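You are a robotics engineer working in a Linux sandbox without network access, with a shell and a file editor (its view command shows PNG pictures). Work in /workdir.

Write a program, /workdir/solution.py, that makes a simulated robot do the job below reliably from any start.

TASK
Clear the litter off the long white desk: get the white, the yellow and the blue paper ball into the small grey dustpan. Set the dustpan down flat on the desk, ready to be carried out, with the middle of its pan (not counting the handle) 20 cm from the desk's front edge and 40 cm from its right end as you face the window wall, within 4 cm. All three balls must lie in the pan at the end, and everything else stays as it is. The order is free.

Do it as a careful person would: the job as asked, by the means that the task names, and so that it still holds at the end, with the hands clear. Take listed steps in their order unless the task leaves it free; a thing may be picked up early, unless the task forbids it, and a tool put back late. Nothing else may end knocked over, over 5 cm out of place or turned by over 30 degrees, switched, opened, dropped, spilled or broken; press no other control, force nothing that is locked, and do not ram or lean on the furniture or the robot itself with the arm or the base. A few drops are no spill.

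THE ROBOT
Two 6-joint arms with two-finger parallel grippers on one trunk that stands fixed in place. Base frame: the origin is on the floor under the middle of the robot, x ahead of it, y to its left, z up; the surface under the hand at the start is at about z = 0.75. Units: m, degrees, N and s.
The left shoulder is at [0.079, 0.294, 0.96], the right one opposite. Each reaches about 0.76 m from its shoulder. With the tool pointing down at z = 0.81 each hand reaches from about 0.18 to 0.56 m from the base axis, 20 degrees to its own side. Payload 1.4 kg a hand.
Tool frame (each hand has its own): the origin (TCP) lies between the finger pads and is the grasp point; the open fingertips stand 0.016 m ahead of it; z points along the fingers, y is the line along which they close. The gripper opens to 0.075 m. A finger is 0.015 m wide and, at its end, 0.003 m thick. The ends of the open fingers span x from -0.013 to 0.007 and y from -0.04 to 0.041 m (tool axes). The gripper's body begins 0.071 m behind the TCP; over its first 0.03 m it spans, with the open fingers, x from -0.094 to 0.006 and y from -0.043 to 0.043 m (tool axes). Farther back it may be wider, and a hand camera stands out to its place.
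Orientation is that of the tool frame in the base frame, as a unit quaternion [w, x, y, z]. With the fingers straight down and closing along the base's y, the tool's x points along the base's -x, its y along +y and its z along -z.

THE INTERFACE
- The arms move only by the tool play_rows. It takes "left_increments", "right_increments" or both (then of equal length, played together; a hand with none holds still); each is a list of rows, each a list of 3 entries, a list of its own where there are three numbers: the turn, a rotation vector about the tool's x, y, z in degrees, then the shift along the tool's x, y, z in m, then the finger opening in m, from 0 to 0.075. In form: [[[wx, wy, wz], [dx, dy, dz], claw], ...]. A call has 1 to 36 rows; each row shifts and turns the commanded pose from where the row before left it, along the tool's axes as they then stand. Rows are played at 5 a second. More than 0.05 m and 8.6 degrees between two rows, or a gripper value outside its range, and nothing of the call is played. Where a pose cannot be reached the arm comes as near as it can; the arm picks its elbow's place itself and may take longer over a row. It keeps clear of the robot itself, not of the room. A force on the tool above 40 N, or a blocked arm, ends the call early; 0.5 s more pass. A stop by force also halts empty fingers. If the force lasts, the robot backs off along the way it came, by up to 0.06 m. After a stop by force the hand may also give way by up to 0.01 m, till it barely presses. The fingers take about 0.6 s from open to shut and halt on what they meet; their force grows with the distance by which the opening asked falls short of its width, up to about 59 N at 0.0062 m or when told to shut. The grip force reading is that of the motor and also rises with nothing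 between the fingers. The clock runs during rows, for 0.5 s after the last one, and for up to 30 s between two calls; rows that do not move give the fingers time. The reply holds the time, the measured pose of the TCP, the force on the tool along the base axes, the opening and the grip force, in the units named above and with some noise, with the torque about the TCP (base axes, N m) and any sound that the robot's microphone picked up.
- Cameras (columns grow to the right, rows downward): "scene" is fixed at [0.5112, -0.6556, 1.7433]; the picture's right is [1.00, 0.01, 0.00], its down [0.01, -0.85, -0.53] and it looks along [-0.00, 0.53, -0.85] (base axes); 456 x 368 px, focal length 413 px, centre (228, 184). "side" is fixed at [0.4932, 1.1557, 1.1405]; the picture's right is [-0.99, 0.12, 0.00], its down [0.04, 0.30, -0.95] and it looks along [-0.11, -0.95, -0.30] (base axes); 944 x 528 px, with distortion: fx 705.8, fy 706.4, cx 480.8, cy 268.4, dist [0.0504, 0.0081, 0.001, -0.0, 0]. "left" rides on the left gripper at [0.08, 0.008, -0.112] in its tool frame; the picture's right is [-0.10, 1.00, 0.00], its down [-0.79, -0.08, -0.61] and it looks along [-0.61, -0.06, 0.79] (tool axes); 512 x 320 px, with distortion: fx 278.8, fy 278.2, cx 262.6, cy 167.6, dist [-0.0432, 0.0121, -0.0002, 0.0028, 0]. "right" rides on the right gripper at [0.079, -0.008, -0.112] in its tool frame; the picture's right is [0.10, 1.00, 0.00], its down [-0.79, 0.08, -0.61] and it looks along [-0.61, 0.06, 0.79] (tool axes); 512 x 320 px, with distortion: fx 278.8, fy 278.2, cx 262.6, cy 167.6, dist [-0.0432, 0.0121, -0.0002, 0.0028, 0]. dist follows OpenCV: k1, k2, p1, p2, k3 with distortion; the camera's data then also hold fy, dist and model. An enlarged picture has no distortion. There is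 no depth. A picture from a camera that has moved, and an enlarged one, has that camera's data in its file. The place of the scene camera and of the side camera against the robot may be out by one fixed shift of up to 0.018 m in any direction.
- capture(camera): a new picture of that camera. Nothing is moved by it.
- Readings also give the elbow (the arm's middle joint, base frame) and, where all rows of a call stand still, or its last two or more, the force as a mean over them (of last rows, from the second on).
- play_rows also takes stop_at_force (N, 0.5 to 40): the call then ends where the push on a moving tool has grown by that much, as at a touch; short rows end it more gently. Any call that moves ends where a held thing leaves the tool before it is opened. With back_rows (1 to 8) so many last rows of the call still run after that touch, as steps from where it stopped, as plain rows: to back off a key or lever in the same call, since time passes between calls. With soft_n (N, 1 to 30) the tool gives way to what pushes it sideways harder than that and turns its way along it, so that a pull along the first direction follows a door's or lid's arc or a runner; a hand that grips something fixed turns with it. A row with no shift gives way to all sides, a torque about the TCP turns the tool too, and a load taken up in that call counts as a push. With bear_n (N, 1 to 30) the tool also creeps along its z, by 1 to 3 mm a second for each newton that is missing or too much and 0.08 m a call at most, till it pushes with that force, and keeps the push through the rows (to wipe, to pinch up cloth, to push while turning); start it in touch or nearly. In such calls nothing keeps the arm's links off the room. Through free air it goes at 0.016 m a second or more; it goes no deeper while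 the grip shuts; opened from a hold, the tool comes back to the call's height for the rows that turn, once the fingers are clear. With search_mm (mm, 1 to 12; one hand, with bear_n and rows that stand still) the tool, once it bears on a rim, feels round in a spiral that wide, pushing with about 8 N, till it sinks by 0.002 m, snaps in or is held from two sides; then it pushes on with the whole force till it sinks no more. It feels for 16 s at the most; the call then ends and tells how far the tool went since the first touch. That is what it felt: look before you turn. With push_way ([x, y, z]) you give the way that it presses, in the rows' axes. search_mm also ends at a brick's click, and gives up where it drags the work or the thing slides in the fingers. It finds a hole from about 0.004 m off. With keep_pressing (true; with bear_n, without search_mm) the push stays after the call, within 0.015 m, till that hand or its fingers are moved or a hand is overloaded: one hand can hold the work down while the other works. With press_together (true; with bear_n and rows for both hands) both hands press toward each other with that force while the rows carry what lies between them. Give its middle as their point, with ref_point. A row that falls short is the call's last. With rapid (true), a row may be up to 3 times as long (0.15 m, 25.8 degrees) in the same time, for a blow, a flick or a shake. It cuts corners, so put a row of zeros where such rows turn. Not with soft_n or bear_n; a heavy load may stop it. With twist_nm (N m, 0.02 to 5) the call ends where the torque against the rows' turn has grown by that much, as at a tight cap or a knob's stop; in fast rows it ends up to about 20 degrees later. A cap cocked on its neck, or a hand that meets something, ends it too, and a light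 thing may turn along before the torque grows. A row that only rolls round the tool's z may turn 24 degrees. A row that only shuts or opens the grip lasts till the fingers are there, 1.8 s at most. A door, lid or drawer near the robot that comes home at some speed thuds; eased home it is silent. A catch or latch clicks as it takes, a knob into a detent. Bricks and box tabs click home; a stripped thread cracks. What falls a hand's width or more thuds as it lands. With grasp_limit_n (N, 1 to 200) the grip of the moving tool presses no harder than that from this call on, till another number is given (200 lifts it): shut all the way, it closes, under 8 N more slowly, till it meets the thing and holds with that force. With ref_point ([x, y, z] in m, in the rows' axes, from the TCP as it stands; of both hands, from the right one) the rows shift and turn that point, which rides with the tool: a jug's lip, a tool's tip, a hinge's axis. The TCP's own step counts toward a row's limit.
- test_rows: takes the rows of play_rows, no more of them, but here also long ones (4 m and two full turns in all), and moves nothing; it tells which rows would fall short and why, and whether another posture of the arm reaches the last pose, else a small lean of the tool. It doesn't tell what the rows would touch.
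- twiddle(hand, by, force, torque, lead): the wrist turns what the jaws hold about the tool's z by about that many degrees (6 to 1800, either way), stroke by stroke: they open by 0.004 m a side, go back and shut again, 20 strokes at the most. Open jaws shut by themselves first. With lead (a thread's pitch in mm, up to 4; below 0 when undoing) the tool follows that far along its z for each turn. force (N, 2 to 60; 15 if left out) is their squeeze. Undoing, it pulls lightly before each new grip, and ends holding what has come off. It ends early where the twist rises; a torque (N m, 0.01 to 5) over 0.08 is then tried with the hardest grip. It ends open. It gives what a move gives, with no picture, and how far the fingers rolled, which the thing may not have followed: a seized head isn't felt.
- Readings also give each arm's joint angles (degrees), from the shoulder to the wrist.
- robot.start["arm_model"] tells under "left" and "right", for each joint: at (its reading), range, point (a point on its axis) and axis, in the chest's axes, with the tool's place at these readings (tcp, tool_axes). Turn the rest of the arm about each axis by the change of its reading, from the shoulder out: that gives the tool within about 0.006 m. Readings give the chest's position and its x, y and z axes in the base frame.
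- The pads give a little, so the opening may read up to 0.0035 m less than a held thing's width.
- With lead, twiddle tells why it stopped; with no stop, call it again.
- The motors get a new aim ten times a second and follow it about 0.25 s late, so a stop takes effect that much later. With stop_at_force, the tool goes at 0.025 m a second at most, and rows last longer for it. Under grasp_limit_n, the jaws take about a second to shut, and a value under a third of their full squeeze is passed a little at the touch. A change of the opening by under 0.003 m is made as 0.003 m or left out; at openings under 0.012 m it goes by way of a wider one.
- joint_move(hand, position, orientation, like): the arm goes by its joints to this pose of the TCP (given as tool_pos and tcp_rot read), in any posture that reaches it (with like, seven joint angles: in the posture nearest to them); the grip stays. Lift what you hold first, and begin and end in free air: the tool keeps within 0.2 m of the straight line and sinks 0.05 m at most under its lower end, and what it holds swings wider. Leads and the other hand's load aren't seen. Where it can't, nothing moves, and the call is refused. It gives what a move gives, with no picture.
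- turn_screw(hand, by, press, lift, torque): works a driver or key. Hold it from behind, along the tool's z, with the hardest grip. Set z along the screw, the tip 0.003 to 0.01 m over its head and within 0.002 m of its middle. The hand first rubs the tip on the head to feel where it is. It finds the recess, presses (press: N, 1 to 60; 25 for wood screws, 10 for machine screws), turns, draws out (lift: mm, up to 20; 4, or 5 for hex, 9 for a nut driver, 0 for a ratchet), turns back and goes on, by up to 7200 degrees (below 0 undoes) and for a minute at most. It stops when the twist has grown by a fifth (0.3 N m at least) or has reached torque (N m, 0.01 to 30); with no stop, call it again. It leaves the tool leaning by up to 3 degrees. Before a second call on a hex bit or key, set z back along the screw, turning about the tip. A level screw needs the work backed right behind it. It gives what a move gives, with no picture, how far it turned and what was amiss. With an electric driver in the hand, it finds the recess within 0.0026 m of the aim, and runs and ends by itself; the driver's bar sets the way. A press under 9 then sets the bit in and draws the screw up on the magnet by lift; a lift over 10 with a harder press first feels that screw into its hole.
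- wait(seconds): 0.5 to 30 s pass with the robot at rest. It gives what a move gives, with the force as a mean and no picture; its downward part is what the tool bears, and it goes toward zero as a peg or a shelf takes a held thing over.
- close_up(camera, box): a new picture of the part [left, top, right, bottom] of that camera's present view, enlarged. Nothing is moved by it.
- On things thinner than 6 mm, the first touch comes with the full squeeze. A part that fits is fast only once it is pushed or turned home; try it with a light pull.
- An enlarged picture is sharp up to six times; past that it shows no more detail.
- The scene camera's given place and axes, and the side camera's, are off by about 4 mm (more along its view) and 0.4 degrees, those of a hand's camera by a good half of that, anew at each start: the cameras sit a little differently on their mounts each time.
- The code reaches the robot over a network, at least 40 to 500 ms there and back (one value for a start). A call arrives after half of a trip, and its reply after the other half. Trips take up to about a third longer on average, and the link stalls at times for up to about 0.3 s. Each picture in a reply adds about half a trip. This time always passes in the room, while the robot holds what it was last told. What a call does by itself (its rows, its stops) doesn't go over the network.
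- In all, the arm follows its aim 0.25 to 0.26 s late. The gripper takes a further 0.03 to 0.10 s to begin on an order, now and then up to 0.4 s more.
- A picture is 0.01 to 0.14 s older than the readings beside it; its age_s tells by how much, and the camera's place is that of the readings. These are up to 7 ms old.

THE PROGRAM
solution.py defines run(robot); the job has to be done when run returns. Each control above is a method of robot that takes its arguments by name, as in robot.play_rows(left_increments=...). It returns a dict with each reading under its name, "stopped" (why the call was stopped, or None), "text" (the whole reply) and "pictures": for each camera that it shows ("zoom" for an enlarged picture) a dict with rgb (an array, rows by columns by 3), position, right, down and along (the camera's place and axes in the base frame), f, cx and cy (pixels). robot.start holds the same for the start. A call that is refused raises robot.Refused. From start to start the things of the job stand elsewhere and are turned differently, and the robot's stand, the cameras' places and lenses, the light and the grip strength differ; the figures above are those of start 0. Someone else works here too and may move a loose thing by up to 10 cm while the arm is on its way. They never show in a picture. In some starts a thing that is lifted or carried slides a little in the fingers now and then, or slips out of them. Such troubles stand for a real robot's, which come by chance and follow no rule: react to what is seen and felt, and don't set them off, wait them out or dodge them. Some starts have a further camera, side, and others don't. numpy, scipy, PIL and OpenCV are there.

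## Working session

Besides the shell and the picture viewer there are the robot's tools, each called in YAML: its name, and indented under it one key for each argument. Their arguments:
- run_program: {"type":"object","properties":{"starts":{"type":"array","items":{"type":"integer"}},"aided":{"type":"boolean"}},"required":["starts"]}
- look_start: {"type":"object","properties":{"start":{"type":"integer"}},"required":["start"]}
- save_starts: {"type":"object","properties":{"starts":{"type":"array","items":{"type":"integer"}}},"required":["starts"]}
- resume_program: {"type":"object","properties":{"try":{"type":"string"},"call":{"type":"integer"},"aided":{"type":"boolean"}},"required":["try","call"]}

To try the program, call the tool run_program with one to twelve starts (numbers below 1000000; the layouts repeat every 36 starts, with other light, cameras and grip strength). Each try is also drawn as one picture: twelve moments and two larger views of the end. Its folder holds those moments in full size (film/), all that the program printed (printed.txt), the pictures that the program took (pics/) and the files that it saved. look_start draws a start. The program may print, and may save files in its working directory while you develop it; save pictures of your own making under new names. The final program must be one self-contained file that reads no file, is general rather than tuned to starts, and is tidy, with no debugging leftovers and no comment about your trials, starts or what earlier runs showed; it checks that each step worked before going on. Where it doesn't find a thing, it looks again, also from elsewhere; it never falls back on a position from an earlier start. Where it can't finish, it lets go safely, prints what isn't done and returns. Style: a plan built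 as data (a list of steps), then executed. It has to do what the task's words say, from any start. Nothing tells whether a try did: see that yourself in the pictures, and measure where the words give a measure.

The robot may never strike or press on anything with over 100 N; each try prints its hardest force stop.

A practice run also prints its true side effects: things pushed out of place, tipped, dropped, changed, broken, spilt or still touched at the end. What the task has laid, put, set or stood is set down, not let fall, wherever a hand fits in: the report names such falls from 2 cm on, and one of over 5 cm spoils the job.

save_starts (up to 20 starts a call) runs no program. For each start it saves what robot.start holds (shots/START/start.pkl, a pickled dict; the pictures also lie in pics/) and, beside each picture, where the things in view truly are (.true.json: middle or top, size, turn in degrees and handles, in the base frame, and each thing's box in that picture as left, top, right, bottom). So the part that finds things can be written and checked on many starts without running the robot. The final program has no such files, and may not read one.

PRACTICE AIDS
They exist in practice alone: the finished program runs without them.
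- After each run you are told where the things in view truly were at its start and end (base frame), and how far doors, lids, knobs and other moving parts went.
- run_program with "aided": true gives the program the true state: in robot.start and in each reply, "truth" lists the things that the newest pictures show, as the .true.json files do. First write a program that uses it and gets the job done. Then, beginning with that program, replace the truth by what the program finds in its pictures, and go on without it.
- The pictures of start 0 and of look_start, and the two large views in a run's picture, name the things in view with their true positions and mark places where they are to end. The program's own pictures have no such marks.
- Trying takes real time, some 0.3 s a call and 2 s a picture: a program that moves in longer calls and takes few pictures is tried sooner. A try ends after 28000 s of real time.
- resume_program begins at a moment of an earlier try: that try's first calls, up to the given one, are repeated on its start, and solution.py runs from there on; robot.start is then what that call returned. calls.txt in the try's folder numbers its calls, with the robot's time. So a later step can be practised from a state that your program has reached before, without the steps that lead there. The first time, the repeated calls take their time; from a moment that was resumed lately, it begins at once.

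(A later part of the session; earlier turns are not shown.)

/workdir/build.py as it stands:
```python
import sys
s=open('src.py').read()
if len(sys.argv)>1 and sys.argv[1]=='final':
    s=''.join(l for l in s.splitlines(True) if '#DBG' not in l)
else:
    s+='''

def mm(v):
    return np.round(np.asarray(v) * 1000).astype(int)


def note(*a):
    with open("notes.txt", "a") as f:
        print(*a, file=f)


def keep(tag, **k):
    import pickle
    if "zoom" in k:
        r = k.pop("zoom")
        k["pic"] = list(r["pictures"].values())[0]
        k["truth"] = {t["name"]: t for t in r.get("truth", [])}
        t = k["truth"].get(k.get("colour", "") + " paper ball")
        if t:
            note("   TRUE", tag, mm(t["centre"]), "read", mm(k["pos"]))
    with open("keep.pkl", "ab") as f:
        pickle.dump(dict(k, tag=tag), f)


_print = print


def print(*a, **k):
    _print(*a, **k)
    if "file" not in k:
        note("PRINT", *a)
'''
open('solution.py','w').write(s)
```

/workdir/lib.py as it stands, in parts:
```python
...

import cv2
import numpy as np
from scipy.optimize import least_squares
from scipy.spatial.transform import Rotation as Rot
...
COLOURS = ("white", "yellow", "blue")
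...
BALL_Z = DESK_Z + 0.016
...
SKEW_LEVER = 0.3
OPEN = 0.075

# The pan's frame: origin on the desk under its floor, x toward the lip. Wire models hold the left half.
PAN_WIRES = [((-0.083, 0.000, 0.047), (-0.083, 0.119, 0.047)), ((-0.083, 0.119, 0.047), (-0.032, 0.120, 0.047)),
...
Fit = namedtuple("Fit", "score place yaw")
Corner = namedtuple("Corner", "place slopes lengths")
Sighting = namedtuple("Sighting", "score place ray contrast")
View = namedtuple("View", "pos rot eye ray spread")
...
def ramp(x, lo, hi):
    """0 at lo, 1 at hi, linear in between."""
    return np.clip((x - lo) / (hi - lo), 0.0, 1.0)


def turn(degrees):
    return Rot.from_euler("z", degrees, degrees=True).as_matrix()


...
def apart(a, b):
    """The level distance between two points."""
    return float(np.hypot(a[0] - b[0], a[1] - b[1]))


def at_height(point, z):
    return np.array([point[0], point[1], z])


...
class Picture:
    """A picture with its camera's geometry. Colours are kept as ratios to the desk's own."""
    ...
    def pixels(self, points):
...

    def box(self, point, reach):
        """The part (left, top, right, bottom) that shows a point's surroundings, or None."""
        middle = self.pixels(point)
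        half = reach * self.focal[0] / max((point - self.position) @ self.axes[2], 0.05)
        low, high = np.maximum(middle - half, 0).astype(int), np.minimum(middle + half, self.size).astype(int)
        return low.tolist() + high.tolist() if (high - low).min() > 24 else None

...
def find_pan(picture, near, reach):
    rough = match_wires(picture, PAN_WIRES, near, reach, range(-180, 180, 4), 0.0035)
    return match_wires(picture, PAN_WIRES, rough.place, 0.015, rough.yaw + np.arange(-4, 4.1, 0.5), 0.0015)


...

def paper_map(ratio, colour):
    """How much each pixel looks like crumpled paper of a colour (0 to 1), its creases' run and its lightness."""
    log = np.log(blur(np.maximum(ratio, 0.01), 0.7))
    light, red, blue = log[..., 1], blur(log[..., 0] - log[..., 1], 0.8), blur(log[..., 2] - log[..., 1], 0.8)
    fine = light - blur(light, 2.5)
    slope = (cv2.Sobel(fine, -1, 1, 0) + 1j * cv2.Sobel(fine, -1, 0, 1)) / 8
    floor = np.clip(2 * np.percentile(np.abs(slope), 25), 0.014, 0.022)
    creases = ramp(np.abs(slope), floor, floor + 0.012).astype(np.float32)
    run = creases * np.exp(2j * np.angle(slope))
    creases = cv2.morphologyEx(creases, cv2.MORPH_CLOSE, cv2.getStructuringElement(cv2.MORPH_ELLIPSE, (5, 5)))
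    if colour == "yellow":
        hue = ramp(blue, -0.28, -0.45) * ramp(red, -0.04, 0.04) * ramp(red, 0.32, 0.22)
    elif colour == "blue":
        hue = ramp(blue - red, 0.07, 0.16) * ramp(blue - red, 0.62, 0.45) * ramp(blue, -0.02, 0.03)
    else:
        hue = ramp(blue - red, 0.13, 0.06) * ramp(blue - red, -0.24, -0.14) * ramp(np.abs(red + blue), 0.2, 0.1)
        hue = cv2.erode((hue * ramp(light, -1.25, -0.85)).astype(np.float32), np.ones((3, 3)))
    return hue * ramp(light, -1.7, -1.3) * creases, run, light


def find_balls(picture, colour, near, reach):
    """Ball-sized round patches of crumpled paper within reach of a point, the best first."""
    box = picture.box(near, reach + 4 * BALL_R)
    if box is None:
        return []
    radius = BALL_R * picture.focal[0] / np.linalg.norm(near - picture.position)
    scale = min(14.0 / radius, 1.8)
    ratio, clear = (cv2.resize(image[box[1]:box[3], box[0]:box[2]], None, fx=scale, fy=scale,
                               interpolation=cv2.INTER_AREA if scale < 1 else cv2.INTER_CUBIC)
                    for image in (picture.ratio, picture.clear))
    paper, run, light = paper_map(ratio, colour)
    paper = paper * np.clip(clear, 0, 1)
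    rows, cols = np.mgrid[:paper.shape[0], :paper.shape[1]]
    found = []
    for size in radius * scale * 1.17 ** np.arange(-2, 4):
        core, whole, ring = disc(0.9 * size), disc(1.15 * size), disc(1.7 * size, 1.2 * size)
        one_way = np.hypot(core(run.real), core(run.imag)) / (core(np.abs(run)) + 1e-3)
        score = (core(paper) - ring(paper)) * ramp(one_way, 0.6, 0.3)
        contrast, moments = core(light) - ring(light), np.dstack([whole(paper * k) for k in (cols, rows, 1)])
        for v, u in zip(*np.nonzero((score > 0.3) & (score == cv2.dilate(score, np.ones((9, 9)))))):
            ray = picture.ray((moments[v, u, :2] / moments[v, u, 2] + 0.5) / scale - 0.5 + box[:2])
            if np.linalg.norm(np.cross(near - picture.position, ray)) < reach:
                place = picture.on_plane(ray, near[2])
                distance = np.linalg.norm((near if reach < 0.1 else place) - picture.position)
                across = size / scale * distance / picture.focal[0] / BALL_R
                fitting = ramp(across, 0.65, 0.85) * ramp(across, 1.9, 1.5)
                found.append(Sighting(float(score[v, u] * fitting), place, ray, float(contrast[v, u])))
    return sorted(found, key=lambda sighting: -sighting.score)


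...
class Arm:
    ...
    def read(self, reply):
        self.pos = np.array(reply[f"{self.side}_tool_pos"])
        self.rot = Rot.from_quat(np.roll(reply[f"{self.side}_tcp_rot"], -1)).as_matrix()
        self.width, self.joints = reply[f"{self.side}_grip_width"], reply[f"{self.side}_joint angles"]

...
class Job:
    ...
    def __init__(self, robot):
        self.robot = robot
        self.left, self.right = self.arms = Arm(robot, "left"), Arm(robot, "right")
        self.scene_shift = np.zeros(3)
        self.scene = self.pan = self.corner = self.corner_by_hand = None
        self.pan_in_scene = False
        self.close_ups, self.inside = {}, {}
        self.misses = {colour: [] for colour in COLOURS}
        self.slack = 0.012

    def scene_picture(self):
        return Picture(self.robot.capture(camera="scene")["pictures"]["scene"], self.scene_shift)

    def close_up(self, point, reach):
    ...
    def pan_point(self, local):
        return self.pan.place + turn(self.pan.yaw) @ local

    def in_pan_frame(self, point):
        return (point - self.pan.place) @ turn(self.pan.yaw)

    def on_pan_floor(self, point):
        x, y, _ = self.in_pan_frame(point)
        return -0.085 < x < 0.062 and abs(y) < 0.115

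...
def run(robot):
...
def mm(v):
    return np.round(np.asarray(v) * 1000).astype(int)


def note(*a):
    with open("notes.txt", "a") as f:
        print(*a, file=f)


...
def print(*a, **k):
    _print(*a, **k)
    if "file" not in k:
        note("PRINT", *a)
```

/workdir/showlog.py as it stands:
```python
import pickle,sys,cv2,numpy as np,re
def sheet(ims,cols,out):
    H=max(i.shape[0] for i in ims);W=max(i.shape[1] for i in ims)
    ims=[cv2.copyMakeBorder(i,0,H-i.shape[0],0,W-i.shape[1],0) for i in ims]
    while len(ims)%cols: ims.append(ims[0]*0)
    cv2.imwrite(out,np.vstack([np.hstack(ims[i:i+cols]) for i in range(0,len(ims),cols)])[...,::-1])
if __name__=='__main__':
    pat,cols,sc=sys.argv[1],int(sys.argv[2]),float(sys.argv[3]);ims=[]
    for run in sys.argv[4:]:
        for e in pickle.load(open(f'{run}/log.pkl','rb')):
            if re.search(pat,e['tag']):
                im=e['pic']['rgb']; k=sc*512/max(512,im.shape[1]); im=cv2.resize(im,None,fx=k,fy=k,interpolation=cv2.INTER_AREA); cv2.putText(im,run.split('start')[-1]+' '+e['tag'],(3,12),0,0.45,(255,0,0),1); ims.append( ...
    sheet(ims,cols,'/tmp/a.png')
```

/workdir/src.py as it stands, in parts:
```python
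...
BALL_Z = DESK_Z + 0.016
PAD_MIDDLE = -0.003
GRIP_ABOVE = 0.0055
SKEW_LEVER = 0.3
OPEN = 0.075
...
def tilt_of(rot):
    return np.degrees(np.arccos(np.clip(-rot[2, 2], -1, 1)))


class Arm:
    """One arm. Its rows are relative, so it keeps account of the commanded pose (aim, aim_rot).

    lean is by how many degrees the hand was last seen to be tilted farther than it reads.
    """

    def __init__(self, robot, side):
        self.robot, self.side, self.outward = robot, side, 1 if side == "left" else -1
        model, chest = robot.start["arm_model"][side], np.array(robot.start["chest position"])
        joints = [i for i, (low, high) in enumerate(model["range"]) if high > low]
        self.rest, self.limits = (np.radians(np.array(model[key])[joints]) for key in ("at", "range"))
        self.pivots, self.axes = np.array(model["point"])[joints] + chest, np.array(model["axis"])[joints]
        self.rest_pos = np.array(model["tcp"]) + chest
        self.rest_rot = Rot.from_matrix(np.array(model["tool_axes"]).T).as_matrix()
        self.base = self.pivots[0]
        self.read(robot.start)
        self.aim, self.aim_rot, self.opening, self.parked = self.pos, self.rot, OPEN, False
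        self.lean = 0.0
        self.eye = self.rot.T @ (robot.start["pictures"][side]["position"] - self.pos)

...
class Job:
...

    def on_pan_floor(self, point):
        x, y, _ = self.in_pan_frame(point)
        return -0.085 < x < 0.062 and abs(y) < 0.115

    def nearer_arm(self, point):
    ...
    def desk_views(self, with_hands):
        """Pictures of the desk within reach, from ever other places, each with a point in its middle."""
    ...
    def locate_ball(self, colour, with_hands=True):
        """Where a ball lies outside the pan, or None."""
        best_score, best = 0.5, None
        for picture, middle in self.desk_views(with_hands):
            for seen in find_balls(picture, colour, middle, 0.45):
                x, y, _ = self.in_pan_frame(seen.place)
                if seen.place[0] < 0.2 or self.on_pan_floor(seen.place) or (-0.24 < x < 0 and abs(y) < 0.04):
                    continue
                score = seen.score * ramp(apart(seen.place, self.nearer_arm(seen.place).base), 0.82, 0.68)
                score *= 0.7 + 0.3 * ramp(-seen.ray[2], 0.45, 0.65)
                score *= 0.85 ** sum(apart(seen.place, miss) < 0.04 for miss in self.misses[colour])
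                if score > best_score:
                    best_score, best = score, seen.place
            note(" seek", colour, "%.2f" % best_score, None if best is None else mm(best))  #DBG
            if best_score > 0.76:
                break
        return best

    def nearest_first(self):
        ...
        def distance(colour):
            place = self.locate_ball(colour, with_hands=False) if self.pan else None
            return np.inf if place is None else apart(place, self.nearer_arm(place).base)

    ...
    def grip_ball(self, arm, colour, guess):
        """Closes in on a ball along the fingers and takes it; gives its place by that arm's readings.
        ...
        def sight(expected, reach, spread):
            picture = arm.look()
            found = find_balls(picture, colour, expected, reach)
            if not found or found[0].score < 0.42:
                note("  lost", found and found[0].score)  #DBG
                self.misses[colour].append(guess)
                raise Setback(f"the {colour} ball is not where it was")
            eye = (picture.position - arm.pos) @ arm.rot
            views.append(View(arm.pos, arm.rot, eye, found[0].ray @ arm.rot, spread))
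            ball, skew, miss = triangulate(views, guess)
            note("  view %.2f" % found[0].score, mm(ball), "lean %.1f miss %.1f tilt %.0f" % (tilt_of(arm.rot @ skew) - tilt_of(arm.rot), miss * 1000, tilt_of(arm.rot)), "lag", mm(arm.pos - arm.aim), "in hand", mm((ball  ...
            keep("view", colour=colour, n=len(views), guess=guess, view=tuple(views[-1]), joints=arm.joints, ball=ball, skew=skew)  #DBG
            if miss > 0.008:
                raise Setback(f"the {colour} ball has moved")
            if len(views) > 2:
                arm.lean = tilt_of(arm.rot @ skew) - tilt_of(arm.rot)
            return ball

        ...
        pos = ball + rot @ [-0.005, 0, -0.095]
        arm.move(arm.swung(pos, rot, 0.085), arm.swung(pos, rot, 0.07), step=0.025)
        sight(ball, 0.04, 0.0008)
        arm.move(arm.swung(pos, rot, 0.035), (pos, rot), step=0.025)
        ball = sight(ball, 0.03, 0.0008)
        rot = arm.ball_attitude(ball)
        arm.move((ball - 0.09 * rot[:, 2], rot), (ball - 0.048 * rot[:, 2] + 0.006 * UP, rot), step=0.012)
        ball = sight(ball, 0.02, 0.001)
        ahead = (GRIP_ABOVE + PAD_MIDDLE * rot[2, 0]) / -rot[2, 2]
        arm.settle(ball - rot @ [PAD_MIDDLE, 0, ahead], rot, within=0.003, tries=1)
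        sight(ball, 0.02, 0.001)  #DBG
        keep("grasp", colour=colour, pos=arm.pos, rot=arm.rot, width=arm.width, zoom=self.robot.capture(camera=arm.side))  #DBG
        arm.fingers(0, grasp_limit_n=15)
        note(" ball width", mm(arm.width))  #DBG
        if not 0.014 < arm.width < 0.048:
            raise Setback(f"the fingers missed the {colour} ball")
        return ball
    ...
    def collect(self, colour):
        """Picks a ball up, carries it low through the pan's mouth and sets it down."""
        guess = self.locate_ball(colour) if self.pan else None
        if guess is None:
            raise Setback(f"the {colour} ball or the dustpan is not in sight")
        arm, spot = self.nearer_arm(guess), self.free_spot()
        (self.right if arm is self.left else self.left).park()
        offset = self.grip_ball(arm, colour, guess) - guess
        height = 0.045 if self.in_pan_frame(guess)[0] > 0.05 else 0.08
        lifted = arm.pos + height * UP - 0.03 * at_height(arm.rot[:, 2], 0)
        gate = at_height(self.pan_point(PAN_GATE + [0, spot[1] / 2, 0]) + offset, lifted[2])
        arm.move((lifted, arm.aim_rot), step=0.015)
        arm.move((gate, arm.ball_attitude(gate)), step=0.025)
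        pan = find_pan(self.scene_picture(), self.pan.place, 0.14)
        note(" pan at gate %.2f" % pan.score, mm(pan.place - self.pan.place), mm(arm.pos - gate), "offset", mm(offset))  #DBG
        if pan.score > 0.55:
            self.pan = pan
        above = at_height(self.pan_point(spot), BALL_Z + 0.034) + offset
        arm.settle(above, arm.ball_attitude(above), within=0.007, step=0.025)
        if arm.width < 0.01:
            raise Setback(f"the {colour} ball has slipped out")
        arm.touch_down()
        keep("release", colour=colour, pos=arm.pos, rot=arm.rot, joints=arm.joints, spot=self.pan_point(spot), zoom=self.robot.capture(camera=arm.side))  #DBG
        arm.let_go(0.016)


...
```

```bash
cd /workdir && grep "in pan" runs/01[6789]_*/notes.txt | awk '$5<0.62' | cut -c1-120; echo; grep "pan at gate 0.[345]" runs/01[789]_*/notes.txt | cut -c1-110; grep -v "view\|settle\|corner" runs/019_start117/notes.txt | cut -c1-120
```

```text
runs/018_start68/notes.txt:  in pan white 0.52 0.18 [ -63 -102   20]
runs/019_start110/notes.txt:  in pan white 0.60 0.50 [  4 -55  20]
runs/019_start110/notes.txt:  in pan white 0.56 0.30 [  5 -53  20]
runs/019_start111/notes.txt:  in pan blue 0.47 -0.19 [ -72 -101   20]
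runs/019_start111/notes.txt:  in pan white 0.54 0.40 [ 10 -52  20]
runs/019_start111/notes.txt:  in pan white 0.53 0.38 [ 11 -52  20]
runs/019_start111/notes.txt:  in pan white 0.54 0.29 [ 14 -48  20]
runs/019_start114/notes.txt:  in pan blue 0.50 -0.41 [-59 114  20]
runs/019_start114/notes.txt:  in pan blue 0.47 -0.40 [-58 114  20]
runs/019_start116/notes.txt:  in pan blue 0.49 -0.18 [-53 111  20]
runs/019_start116/notes.txt:  in pan white 0.61 0.49 [ -3 -54  20]
runs/019_start117/notes.txt:  in pan white 0.59 0.38 [ 14 -53  20]
runs/019_start117/notes.txt:  in pan white 0.59 0.34 [ 21 -54  20]
runs/019_start117/notes.txt:  in pan white 0.59 0.41 [ 15 -56  20]
runs/019_start118/notes.txt:  in pan white 0.51 0.31 [ -2 -52  20]
runs/019_start118/notes.txt:  in pan white 0.56 0.37 [-12 -51  20]
runs/019_start118/notes.txt:  in pan white 0.56 0.53 [-12 -53  20]

runs/017_start15/notes.txt: pan at gate 0.48 [-2 -5  0] [ 1 -1  4] offset [ 8 -5 -4]
runs/017_start15/notes.txt: pan at gate 0.58 [ 0 -6  0] [ 0 -2 -2] offset [12 -7 -9]
runs/017_start15/notes.txt: pan at gate 0.59 [-2 -2  0] [ 0  3 -3] offset [ 7 -1 -3]
runs/017_start19/notes.txt: pan at gate 0.53 [ 0 -3  0] [ 1 -1  3] offset [  6 -11   0]
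runs/017_start30/notes.txt: pan at gate 0.57 [1 2 0] [-1  1 -5] offset [-12   2  11]
runs/017_start30/notes.txt: pan at gate 0.59 [-1  0  0] [ 2  0 -4] offset [-2  7 -2]
runs/017_start32/notes.txt: pan at gate 0.48 [0 0 0] [0 1 4] offset [-11   4   4]
runs/017_start32/notes.txt: pan at gate 0.45 [ 2 -4  0] [-2  2 -8] offset [ 11   4 -14]
runs/017_start32/notes.txt: pan at gate 0.44 [ 0 -5  0] [-1  4 -5] offset [  5   5 -15]
runs/018_start41/notes.txt: pan at gate 0.46 [ 0 -4  0] [2 2 3] offset [-1  3 -6]
runs/018_start42/notes.txt: pan at gate 0.47 [ 5 -2  0] [2 1 0] offset [  4 -15   7]
runs/018_start42/notes.txt: pan at gate 0.45 [ 0 -4  0] [1 0 2] offset [ 0 -5 16]
runs/018_start42/notes.txt: pan at gate 0.47 [ 2 -1  0] [ 0  5 -5] offset [-2 -8 20]
runs/018_start64/notes.txt: pan at gate 0.57 [0 0 0] [-1  1  1] offset [ -4 -15   3]
runs/018_start70/notes.txt: pan at gate 0.41 [-1 -5  0] [-2  1 -6] offset [ -5 -10  -1]
runs/018_start70/notes.txt: pan at gate 0.41 [  2 -11   0] [ 1  1 -4] offset [-3 -8 -3]
runs/018_start70/notes.txt: pan at gate 0.39 [ 0 -7  0] [ 0  3 -5] offset [-6 -6 -1]
runs/019_start110/notes.txt: pan at gate 0.53 [0 2 0] [1 1 3] offset [ 5 -9 -3]
runs/019_start111/notes.txt: pan at gate 0.59 [1 0 0] [0 2 0] offset [  9 -13 -14]
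runs/019_start111/notes.txt: pan at gate 0.57 [3 2 0] [0 1 4] offset [ 4 -9 -6]
runs/019_start111/notes.txt: pan at gate 0.55 [1 0 0] [-1  3 -8] offset [ 1 -9 -7]
runs/019_start114/notes.txt: pan at gate 0.46 [ 1 42  0] [ 0  4 -2] offset [ -6 -18   8]
runs/019_start114/notes.txt: pan at gate 0.48 [ 2 -1  0] [ 0  3 -4] offset [-7 -9 21]
runs/019_start114/notes.txt: pan at gate 0.51 [ 2 -2  0] [1 2 4] offset [-5 -5 16]
runs/019_start117/notes.txt: pan at gate 0.58 [2 0 0] [0 0 4] offset [  1 -17  -4]
runs/019_start117/notes.txt: pan at gate 0.58 [ 1 -2  0] [-2  3 -5] offset [-32  11   8]
runs/019_start119/notes.txt: pan at gate 0.54 [0 2 0] [0 0 4] offset [  0 -17  -2]
runs/019_start119/notes.txt: pan at gate 0.52 [0 0 0] [-3  2 -6] offset [ -4 -15   7]
pan 0.81 [ 477 -200  750] 13.0
 seek white 0.96 [436 170 766]
 seek yellow 0.53 [482 284 766]
 seek yellow 0.53 [482 284 766]
 seek blue 0.97 [529 127 766]
pan off [107  14   0]
== set the dustpan at its place
 handle 0.71 [20 14  0] 2.0 tilt 0
 handle 0.67 [20 15  0] 2.0 tilt 0
 handle width 22 [ 0  0 40]
   down [ 6  1 -7] 40
pan 0.88 [ 401 -204  750] 90.0
pan off [2 3 0]
== put the white ball into the dustpan
 seek white 0.97 [455 185 766]
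 ball width 33
 pan at gate 0.58 [2 0 0] [0 0 4] offset [  1 -17  -4]
   down [ 4 -6 -2] 44
pan 0.88 [ 402 -205  750] 89.5
  in pan white 0.59 0.38 [ 14 -53  20]
pan off [3 1 0]
== put the yellow ball into the dustpan
 seek yellow 0.50 [646 319 766]
 seek yellow 0.50 [646 319 766]
 seek yellow 0.86 [655  96 766]
 ball width 24
 pan at gate 0.58 [ 1 -2  0] [-2  3 -5] offset [-32  11   8]
   down [  3  -5 -14] 42
pan 0.89 [ 402 -205  750] 89.5
  in pan white 0.59 0.34 [ 21 -54  20]
  in pan yellow 0.99 0.34 [33 36 20]
pan off [3 1 0]
== put the blue ball into the dustpan
 seek blue 0.97 [549 142 766]
 ball width 28
 pan at gate 0.68 [1 0 0] [1 0 4] offset [  2 -16   4]
   down [ 2 -6 -6] 49
pan 0.89 [ 402 -205  750] 89.5
  in pan white 0.59 0.41 [ 15 -56  20]
  in pan yellow 0.99 0.35 [33 36 20]
  in pan blue 1.00 0.35 [17 -1 20]
pan off [3 1 0]
pan off [3 1 0]
PRINT Done.
```

```bash
cd /workdir && cat > t31.py <<'EOF'
# all pan close-ups of runs: candidates per colour
import sys,glob,json,cv2,numpy as np,pickle
import lib
from lib import *
lib.note=lambda *a:None
def load(f):
    d=json.load(open(f[:-4]+'.json')); d['rgb']=cv2.imread(f)[...,::-1].copy(); return d
def pan_zooms(run):
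    fs=sorted(glob.glob(run+'/pics/*.png')); out=[]
    for a,b in zip(fs,fs[1:]):
        if a.endswith('_scene.png') and not a.endswith('000_scene.png') and b.endswith('_zoom.png'):
            out.append((a,b))
    return out
if __name__=='__main__':
    from multiprocessing import Pool
    def work(ab):
        a,b=ab
        S=Picture(load(a)); pan=find_pan(S,np.array([0.52,-0.1,0.75]),0.35)
        return a,b,tuple(pan)
    todo=[ab for r in sys.argv[1:] for ab in pan_zooms(r)]
    with Pool(8) as p: R=p.map(work,todo)
    pickle.dump(R,open('panzooms.pkl','wb')); print(len(R))
EOF
python -c "
import json;print(json.load(open('runs/019_start115/pics/134_zoom.json')))"; nproc; time python t31.py runs/016_* runs/017_* runs/018_* runs/019_*
```

```text
{'position': [0.7662, 0.8977, 1.5548], 'right': [-0.9385, 0.3453, 0.0], 'down': [0.2248, 0.6111, -0.759], 'along': [-0.262, -0.7123, -0.6511], 'f': 1145.8, 'cx': 234.3, 'cy': 284.2, 'age_s': 0.084}
2
155
real	0m45.758s
user	1m21.370s
sys	0m6.822s
```

```bash
cd /workdir && cat > t32.py <<'EOF'
from t31 import *
from showlog import sheet
R=pickle.load(open('panzooms.pkl','rb'))
rows=[];ims=[]
for a,b,pan in R:
    pan=Fit(*pan); P=Picture(load(b))
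    for c in COLOURS:
        got=[]
        for s in find_balls(P,c,at_height(pan.place,BALL_Z+0.004),0.15):
            x,y,_=(s.place-pan.place)@turn(pan.yaw)
            if s.score>0.33 and -0.085<x<0.075 and abs(y)<0.115 and all(apart(s.place,g)>0.025 for g in got):
                got.append(s.place); rows.append((b,c,s.score,s.contrast,x,y,P.pixels(s.place)))
pickle.dump(rows,open('rows.pkl','wb'))
for b,c,sc,ct,x,y,px in sorted(rows,key=lambda r:r[2]):
    if sc<0.6:
        im=cv2.imread(b)[...,::-1]; im=cv2.copyMakeBorder(im,60,60,60,60,0); u,v=(px+60).astype(int)
        im=cv2.resize(im[v-40:v+40,u-40:u+40],None,fx=1.5,fy=1.5).copy()
        cv2.putText(im,'%s %.2f %.2f'%(c[0],sc,ct),(2,11),0,0.42,(255,0,0),1); cv2.putText(im,'%s %d %d'%(b.split('start')[1].split('/')[0],x*1000,y*1000),(2,116),0,0.42,(255,0,0),1); ims.append(im)
print(len(rows),len(ims)); sheet(ims[-80:],10,'/tmp/a.png')
EOF
python t32.py
```

```text
380 203
```

View /tmp/a.png

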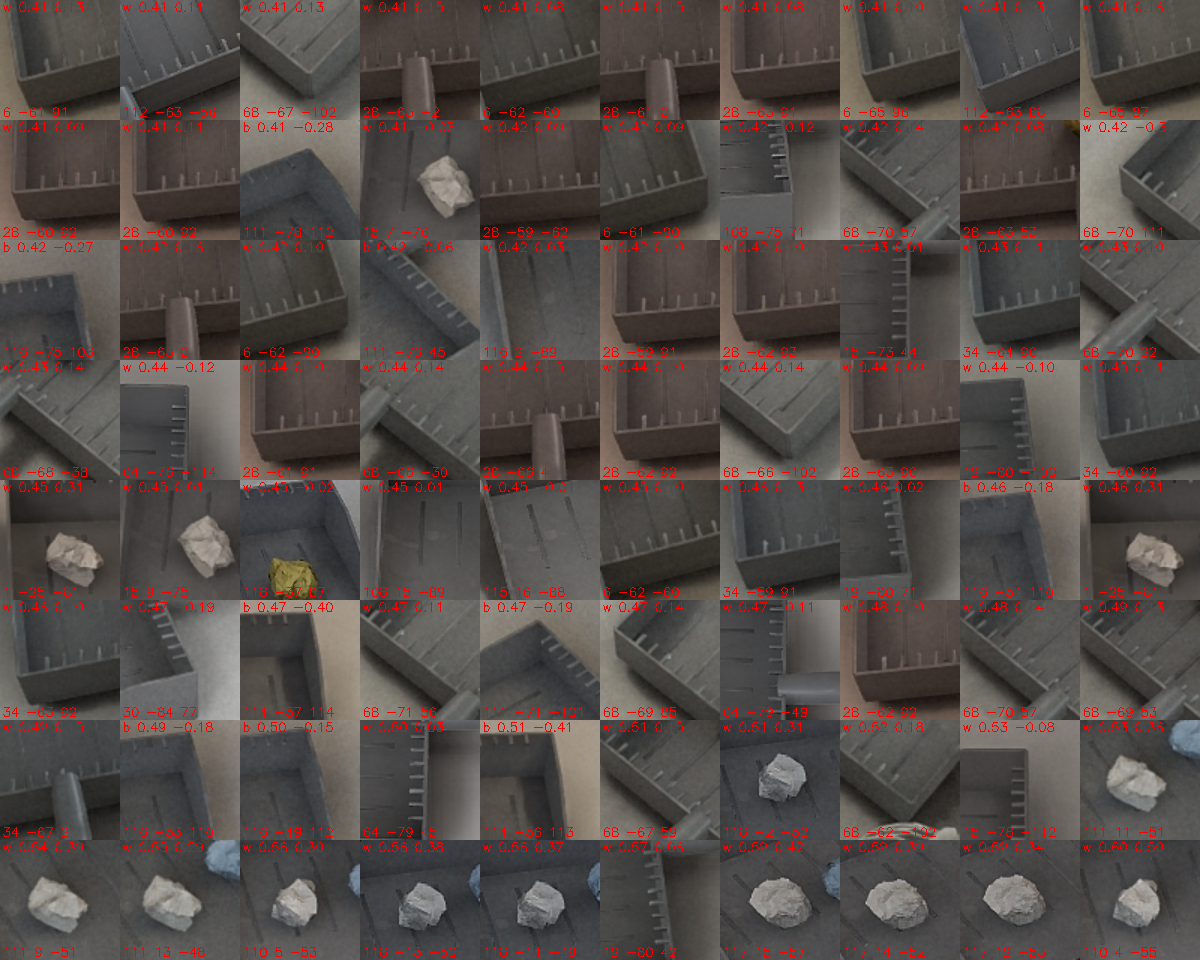

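```bash
cd /workdir && python - <<'EOF'
s=open('src.py').read()
def rep(a,b):
    global s
    assert s.count(a)==1,(a,s.count(a))
    s=s.replace(a,b)
rep('Sighting = namedtuple("Sighting", "score place ray contrast")','Sighting = namedtuple("Sighting", "score place ray")')
rep('''def paper_map(ratio, colour):
    """How much each pixel looks like crumpled paper of a colour (0 to 1), its creases' run and its lightness."""''',
'''def paper_map(ratio, colour, ground):
    """How much each pixel looks like crumpled paper of a colour, lighter than a ground (0 to 1); its creases' run."""''')
rep("    return hue * ramp(light, -1.7, -1.3) * creases, run, light","    return hue * ramp(light - np.log(ground), LO, HI) * creases, run")
rep("def find_balls(picture, colour, near, reach):","def find_balls(picture, colour, near, reach, ground=0.18):")
rep("paper, run, light = paper_map(ratio, colour)","paper, run = paper_map(ratio, colour, ground)")
rep("        contrast, moments = core(light) - ring(light), np.dstack(","        moments = np.dstack(")
rep(", place, ray, float(contrast[v, u])))",", place, ray))")
rep("""        inside = {}
        for colour in COLOURS if picture else ():
            for seen in find_balls(picture, colour, at_height(self.pan.place, BALL_Z + 0.004), 0.15):
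                stands_out = colour != "white" or seen.contrast > 0.15
                if seen.score > 0.45 and stands_out and self.on_pan_floor(seen.place):
                    note("  in pan", colour, "%.2f %.2f" % (seen.score, seen.contrast), mm(self.in_pan_frame(seen.place)))  #DBG
""","""        if not picture:
            return {}
        inside = {}
        ground = picture.lightness([self.pan_point([x, y, 0.004]) for x in np.linspace(-0.03, 0.07, 8)
                                    for y in np.linspace(-0.09, 0.09, 12)])
        for colour in COLOURS:
            for seen in find_balls(picture, colour, at_height(self.pan.place, BALL_Z + 0.004), 0.15, ground):
                if seen.score > 0.45 and self.on_pan_floor(seen.place):
                    note("  in pan", colour, "%.2f" % seen.score, mm(self.in_pan_frame(seen.place)))  #DBG
""")
rep("""    def box(self, point, reach):""","""    def lightness(self, points):
        \"\"\"The median lightness at some points, as a ratio to the desk's.\"\"\"
        u, v = np.clip(self.pixels(points), 0, self.size - 1).astype(int).T
        return float(np.median(self.ratio[v, u, 1]))

    def box(self, point, reach):""")
s=s.replace("OPEN = 0.075\n","OPEN = 0.075\nLO, HI = 0.0, 0.3\n")
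open('src.py','w').write(s)
EOF
python build.py; cp solution.py lib.py
cat > t33.py <<'EOF'
from t31 import *
R=pickle.load(open('panzooms.pkl','rb'))
old=pickle.load(open('rows.pkl','rb'))
true={}
for b,c,sc,ct,x,y,px in old:
    if ct>0.2 and sc>0.44 and x>-0.05: true.setdefault((b,c),(x,y))
Ps=[(b,Fit(*pan),Picture(load(b))) for a,b,pan in R]
for lo,hi in ((0,0.4),(0.0,0.3),(0.05,0.25),(0.1,0.3),(0.0,0.2)):
    lib.LO,lib.HI=lo,hi
    T={c:[] for c in COLOURS};F={c:[] for c in COLOURS};G=[]
    for b,pan,P in Ps:
        g=P.lightness([pan.place+turn(pan.yaw)@[x,y,0.004] for x in np.linspace(-0.03,0.07,8) for y in np.linspace(-0.09,0.09,12)]);G.append(g)
        for c in COLOURS:
            t=0;f=0
            for s in find_balls(P,c,at_height(pan.place,BALL_Z+0.004),0.15,g):
                x,y,_=(s.place-pan.place)@turn(pan.yaw)
                if -0.085<x<0.075 and abs(y)<0.115:
                    if (b,c) in true and apart((x,y),true[b,c])<0.03: t=max(t,s.score)
                    else: f=max(f,s.score)
            if (b,c) in true:T[c].append((round(t,2),b[5:-9]))
            F[c].append((round(f,2),b[5:-9]))
    print(lo,hi,'ground',min(G),max(G))
    for c in COLOURS: print('  ',c,len(T[c]),'true',sorted(T[c])[:3],np.median([t[0] for t in T[c]]),'\n        false',sorted(F[c])[-3:])
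EOF
time python t33.py
```

```text
Still running in the background as job /tmp/bash_jobs.1000/5d92d3afaa97 (pid 4757).
```

```bash
cat /tmp/bash_jobs.1000/5d92d3afaa97/stdout /tmp/bash_jobs.1000/5d92d3afaa97/stderr | sed 's/np.float64//g' | cut -c1-220
```

```text
0 0.4 ground 0.45783132314682007 0.6463414430618286
   white 95 true [(0.4, '017_start34/pics/079'), (0.41, '017_start34/pics/103'), (0.48, '017_start34/pics/136')] 0.87 
        false [(0, '019_start119/pics/063'), (0, '019_start119/pics/095'), (0, '019_start119/pics/126')]
   yellow 44 true [(0.48, '018_start68/pics/130'), (0.5, '017_start28/pics/134'), (0.5, '018_start68/pics/098')] 0.775 
        false [(0, '019_start119/pics/063'), (0, '019_start119/pics/095'), (0, '019_start119/pics/126')]
   blue 47 true [(0, '019_start112/pics/104'), (0.13, '019_start112/pics/134'), (0.14, '017_start34/pics/136')] 0.77 
        false [(0, '019_start119/pics/126'), (0.45, '017_start28/pics/167'), (0.62, '016_start28/pics/202')]
0.0 0.3 ground 0.45783132314682007 0.6463414430618286
   white 95 true [(0.46, '017_start34/pics/079'), (0.47, '017_start34/pics/103'), (0.55, '017_start34/pics/136')] 0.9 
        false [(0, '019_start119/pics/063'), (0, '019_start119/pics/095'), (0, '019_start119/pics/126')]
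   yellow 44 true [(0.56, '017_start28/pics/134'), (0.58, '018_start68/pics/130'), (0.59, '018_start68/pics/098')] 0.86 
        false [(0, '019_start119/pics/063'), (0, '019_start119/pics/095'), (0, '019_start119/pics/126')]
   blue 47 true [(0.3, '019_start112/pics/104'), (0.36, '017_start34/pics/136'), (0.37, '019_start112/pics/134')] 0.86 
        false [(0, '019_start119/pics/126'), (0.51, '017_start28/pics/167'), (0.69, '016_start28/pics/202')]
0.05 0.25 ground 0.45783132314682007 0.6463414430618286
   white 95 true [(0.48, '017_start34/pics/079'), (0.49, '017_start34/pics/103'), (0.57, '017_start34/pics/136')] 0.91 
        false [(0, '019_start119/pics/063'), (0, '019_start119/pics/095'), (0, '019_start119/pics/126')]
   yellow 44 true [(0.56, '017_start28/pics/134'), (0.58, '018_start68/pics/130'), (0.59, '018_start68/pics/098')] 0.875 
        false [(0, '019_start119/pics/063'), (0, '019_start119/pics/095'), (0, '019_start119/pics/126')]
   blue 47 true [(0.13, '019_start112/pics/104'), (0.36, '017_start34/pics/136'), (0.36, '019_start112/pics/134')] 0.87 
        false [(0, '019_start119/pics/126'), (0.51, '017_start28/pics/167'), (0.7, '016_start28/pics/202')]
0.1 0.3 ground 0.45783132314682007 0.6463414430618286
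   white 95 true [(0.42, '017_start34/pics/079'), (0.42, '017_start34/pics/103'), (0.49, '017_start34/pics/136')] 0.9 
        false [(0, '019_start119/pics/063'), (0, '019_start119/pics/095'), (0, '019_start119/pics/126')]
   yellow 44 true [(0.48, '018_start68/pics/130'), (0.49, '017_start28/pics/134'), (0.5, '018_start68/pics/098')] 0.835 
        false [(0, '019_start119/pics/063'), (0, '019_start119/pics/095'), (0, '019_start119/pics/126')]
   blue 47 true [(0, '019_start112/pics/104'), (0.13, '019_start112/pics/134'), (0.14, '017_start34/pics/136')] 0.82 
        false [(0, '019_start119/pics/126'), (0.45, '017_start28/pics/167'), (0.65, '016_start28/pics/202')]
0.0 0.2 ground 0.45783132314682007 0.6463414430618286
   white 95 true [(0.53, '017_start34/pics/079'), (0.54, '017_start34/pics/103'), (0.62, '017_start34/pics/166')] 0.91 
        false [(0, '019_start119/pics/063'), (0, '019_start119/pics/095'), (0, '019_start119/pics/126')]
   yellow 44 true [(0.64, '017_start28/pics/134'), (0.68, '017_start28/pics/167'), (0.68, '018_start68/pics/098')] 0.9 
        false [(0, '019_start119/pics/063'), (0, '019_start119/pics/095'), (0, '019_start119/pics/126')]
   blue 47 true [(0.39, '019_start112/pics/104'), (0.47, '017_start34/pics/136'), (0.49, '019_start112/pics/134')] 0.91 
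        false [(0, '019_start119/pics/126'), (0.57, '017_start28/pics/167'), (0.75, '016_start28/pics/202')]

real	12m46.755s
user	12m30.705s
sys	0m6.961s
```

```bash
cd /workdir && python - <<'EOF'
s=open('t33.py').read()
s=s.replace("for lo,hi in ((0,0.4),(0.0,0.3),(0.05,0.25),(0.1,0.3),(0.0,0.2)):","for lo,hi in [eval(a) for a in sys.argv[1:]]:").replace("sorted(F[c])[-3:]","sorted(F[c])[-5:]").replace("b[5:-9]","b[5:-9].replace('/pics','').replace('start','')")
s="import cv2\ncv2.setNumThreads(1)\n"+s
open('t33.py','w').write(s)
EOF
(OMP_NUM_THREADS=1 python t33.py "(-0.1,0.15)" > /tmp/o1 2>&1 & OMP_NUM_THREADS=1 python t33.py "(-0.2,0.1)" > /tmp/o2 2>&1; wait); cat /tmp/o1 /tmp/o2 | cut -c1-200
python - <<'EOF'
import cv2,glob
from showlog import sheet
ims=[cv2.resize(cv2.imread(glob.glob('runs/'+p+'_zoom.png')[0])[...,::-1],None,fx=0.8,fy=0.8) for p in ['019_start112/pics/104','017_start34/pics/136','017_start28/pics/167']]
sheet(ims,3,'/tmp/a.png')
EOF
```

```text
-0.1 0.15 ground 0.45783132314682007 0.6463414430618286
   white 95 true [(0.59, '017_34/103'), (0.61, '017_34/079'), (0.67, '019_111/069')] 0.9 
        false [(0.1, '017_28/134'), (0.11, '016_28/080'), (0.11, '017_34/166'), (0.29, '016_28/202'), (0.3, '016_6/145')]
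   yellow 44 true [(0.74, '017_28/134'), (0.77, '017_28/167'), (0.79, '016_6/145')] 0.915 
        false [(0, '019_119/009'), (0, '019_119/032'), (0, '019_119/063'), (0, '019_119/095'), (0, '019_119/126')]
   blue 47 true [(0.58, '017_34/136'), (0.58, '019_112/104'), (0.66, '019_112/134')] 0.93 
        false [(0, '019_119/063'), (0, '019_119/095'), (0, '019_119/126'), (0.67, '017_28/167'), (0.79, '016_28/202')]
-0.2 0.1 ground 0.45783132314682007 0.6463414430618286
   white 95 true [(0.59, '019_111/134'), (0.61, '019_111/069'), (0.63, '017_34/103')] 0.86 
        false [(0.33, '017_34/166'), (0.33, '018_68/066'), (0.34, '018_68/098'), (0.36, '016_28/202'), (0.38, '016_6/145')]
   yellow 44 true [(0.83, '019_115/177'), (0.84, '016_28/138'), (0.84, '016_6/145')] 0.92 
        false [(0, '019_119/009'), (0, '019_119/032'), (0, '019_119/063'), (0, '019_119/095'), (0, '019_119/126')]
   blue 47 true [(0.65, '017_34/136'), (0.71, '017_34/166'), (0.73, '019_112/104')] 0.95 
        false [(0, '019_119/063'), (0, '019_119/095'), (0, '019_119/126'), (0.77, '017_28/167'), (0.82, '016_28/202')]
```

View /tmp/a.png

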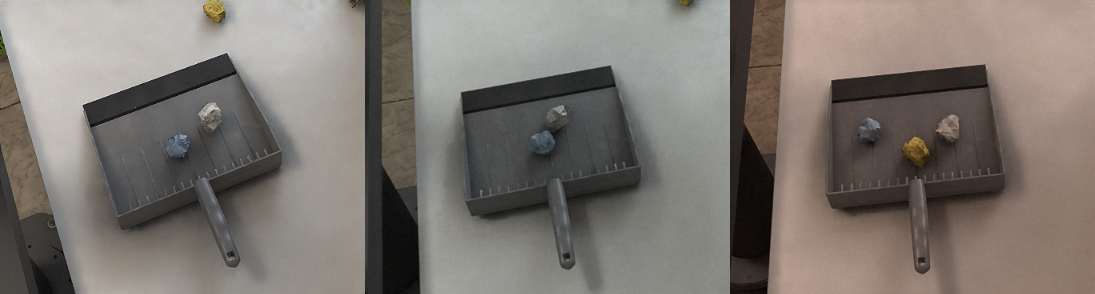

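```bash
cd /workdir && grep -h "  view" runs/01[6789]_*/notes.txt | awk '{print $2}' | sort -n | head -20 | tr '\n' ' '; echo; grep -h " seek" runs/01[6789]_*/notes.txt | awk '{print $3}' | sort -n | head -30 | tr '\n' ' '; python - <<'EOF'
s=open('src.py').read()
def rep(a,b):
    global s
    assert s.count(a)==1,(a,s.count(a))
    s=s.replace(a,b)
rep("LO, HI = 0.0, 0.3\n","")
rep("LO, HI)","-0.15, 0.12)")
rep("ground=0.18","ground=0.22")
rep("PAD_MIDDLE = -0.003\nGRIP_ABOVE = 0.0055\n","PAD_MIDDLE = -0.003\n")
rep("ahead = (GRIP_ABOVE + PAD_MIDDLE * rot[2, 0]) / -rot[2, 2]","ahead = 0.001 + 0.01 * np.tan(np.radians(tilt_of(rot)))")
rep('''    def on_pan_floor(self, point):
        x, y, _ = self.in_pan_frame(point)
        return -0.085 < x < 0.062 and abs(y) < 0.115
''','''    def on_pan_floor(self, point, margin=0.0):
        x, y, _ = self.in_pan_frame(point)
        return -0.085 < x < 0.062 - margin and abs(y) < 0.115
''')
rep('''        """Where a ball lies outside the pan, or None."""
        best_score, best = 0.5, None
        for picture, middle in self.desk_views(with_hands):
            for seen in find_balls(picture, colour, middle, 0.45):
                x, y, _ = self.in_pan_frame(seen.place)
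                if seen.place[0] < 0.2 or self.on_pan_floor(seen.place) or (-0.24 < x < 0 and abs(y) < 0.04):
''','''        """Where a ball lies outside the pan (or None), and whether it was the scene camera that saw it."""
        best_score, best = 0.58, (None, False)
        for picture, middle in self.desk_views(with_hands) if self.pan else ():
            for seen in find_balls(picture, colour, middle, 0.45):
                x, y, _ = self.in_pan_frame(seen.place)
                if seen.place[0] < 0.2 or self.on_pan_floor(seen.place, 0.012) or (-0.24 < x < 0 and abs(y) < 0.04):
''')
rep("best_score, best = score, seen.place","best_score, best = score, (seen.place, picture in self.close_ups.values())")
rep("None if best is None else mm(best))","None if best[0] is None else mm(best[0]), best[1])")
rep("place = self.locate_ball(colour, with_hands=False) if self.pan else None","place, _ = self.locate_ball(colour, with_hands=False)")
rep("guess = self.locate_ball(colour) if self.pan else None","guess, by_scene = self.locate_ball(colour)")
rep("""        offset = self.grip_ball(arm, colour, guess) - guess
""","""        ball = self.grip_ball(arm, colour, guess)
        if by_scene and apart(ball, guess) < 0.026:
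            arm.offset = ball - guess
        offset = at_height(arm.offset, ball[2] - BALL_Z)
""")
rep("        self.lean = 0.0\n","        self.lean, self.offset = 0.0, np.zeros(3)\n")
rep('''    lean is by how many degrees the hand was last seen to be tilted farther than it reads.
''','''    lean is by how many degrees the hand was last seen to be tilted farther than it reads; offset is where it reads
    a thing to be against where the scene camera sees it.
''')
rep("found[0].score < 0.42","found[0].score < 0.5")
open('src.py','w').write(s)
EOF
python build.py; python -c "import solution"
```

```text
0.64 0.66 0.69 0.72 0.72 0.73 0.75 0.75 0.75 0.76 0.76 0.77 0.78 0.78 0.78 0.78 0.79 0.80 0.80 0.80 
0.50 0.50 0.50 0.50 0.50 0.50 0.50 0.50 0.50 0.50 0.50 0.50 0.50 0.50 0.50 0.53 0.53 0.69 0.72 0.73 0.75 0.76 0.77 0.78 0.78 0.80 0.80 0.80 0.82 0.82 
```

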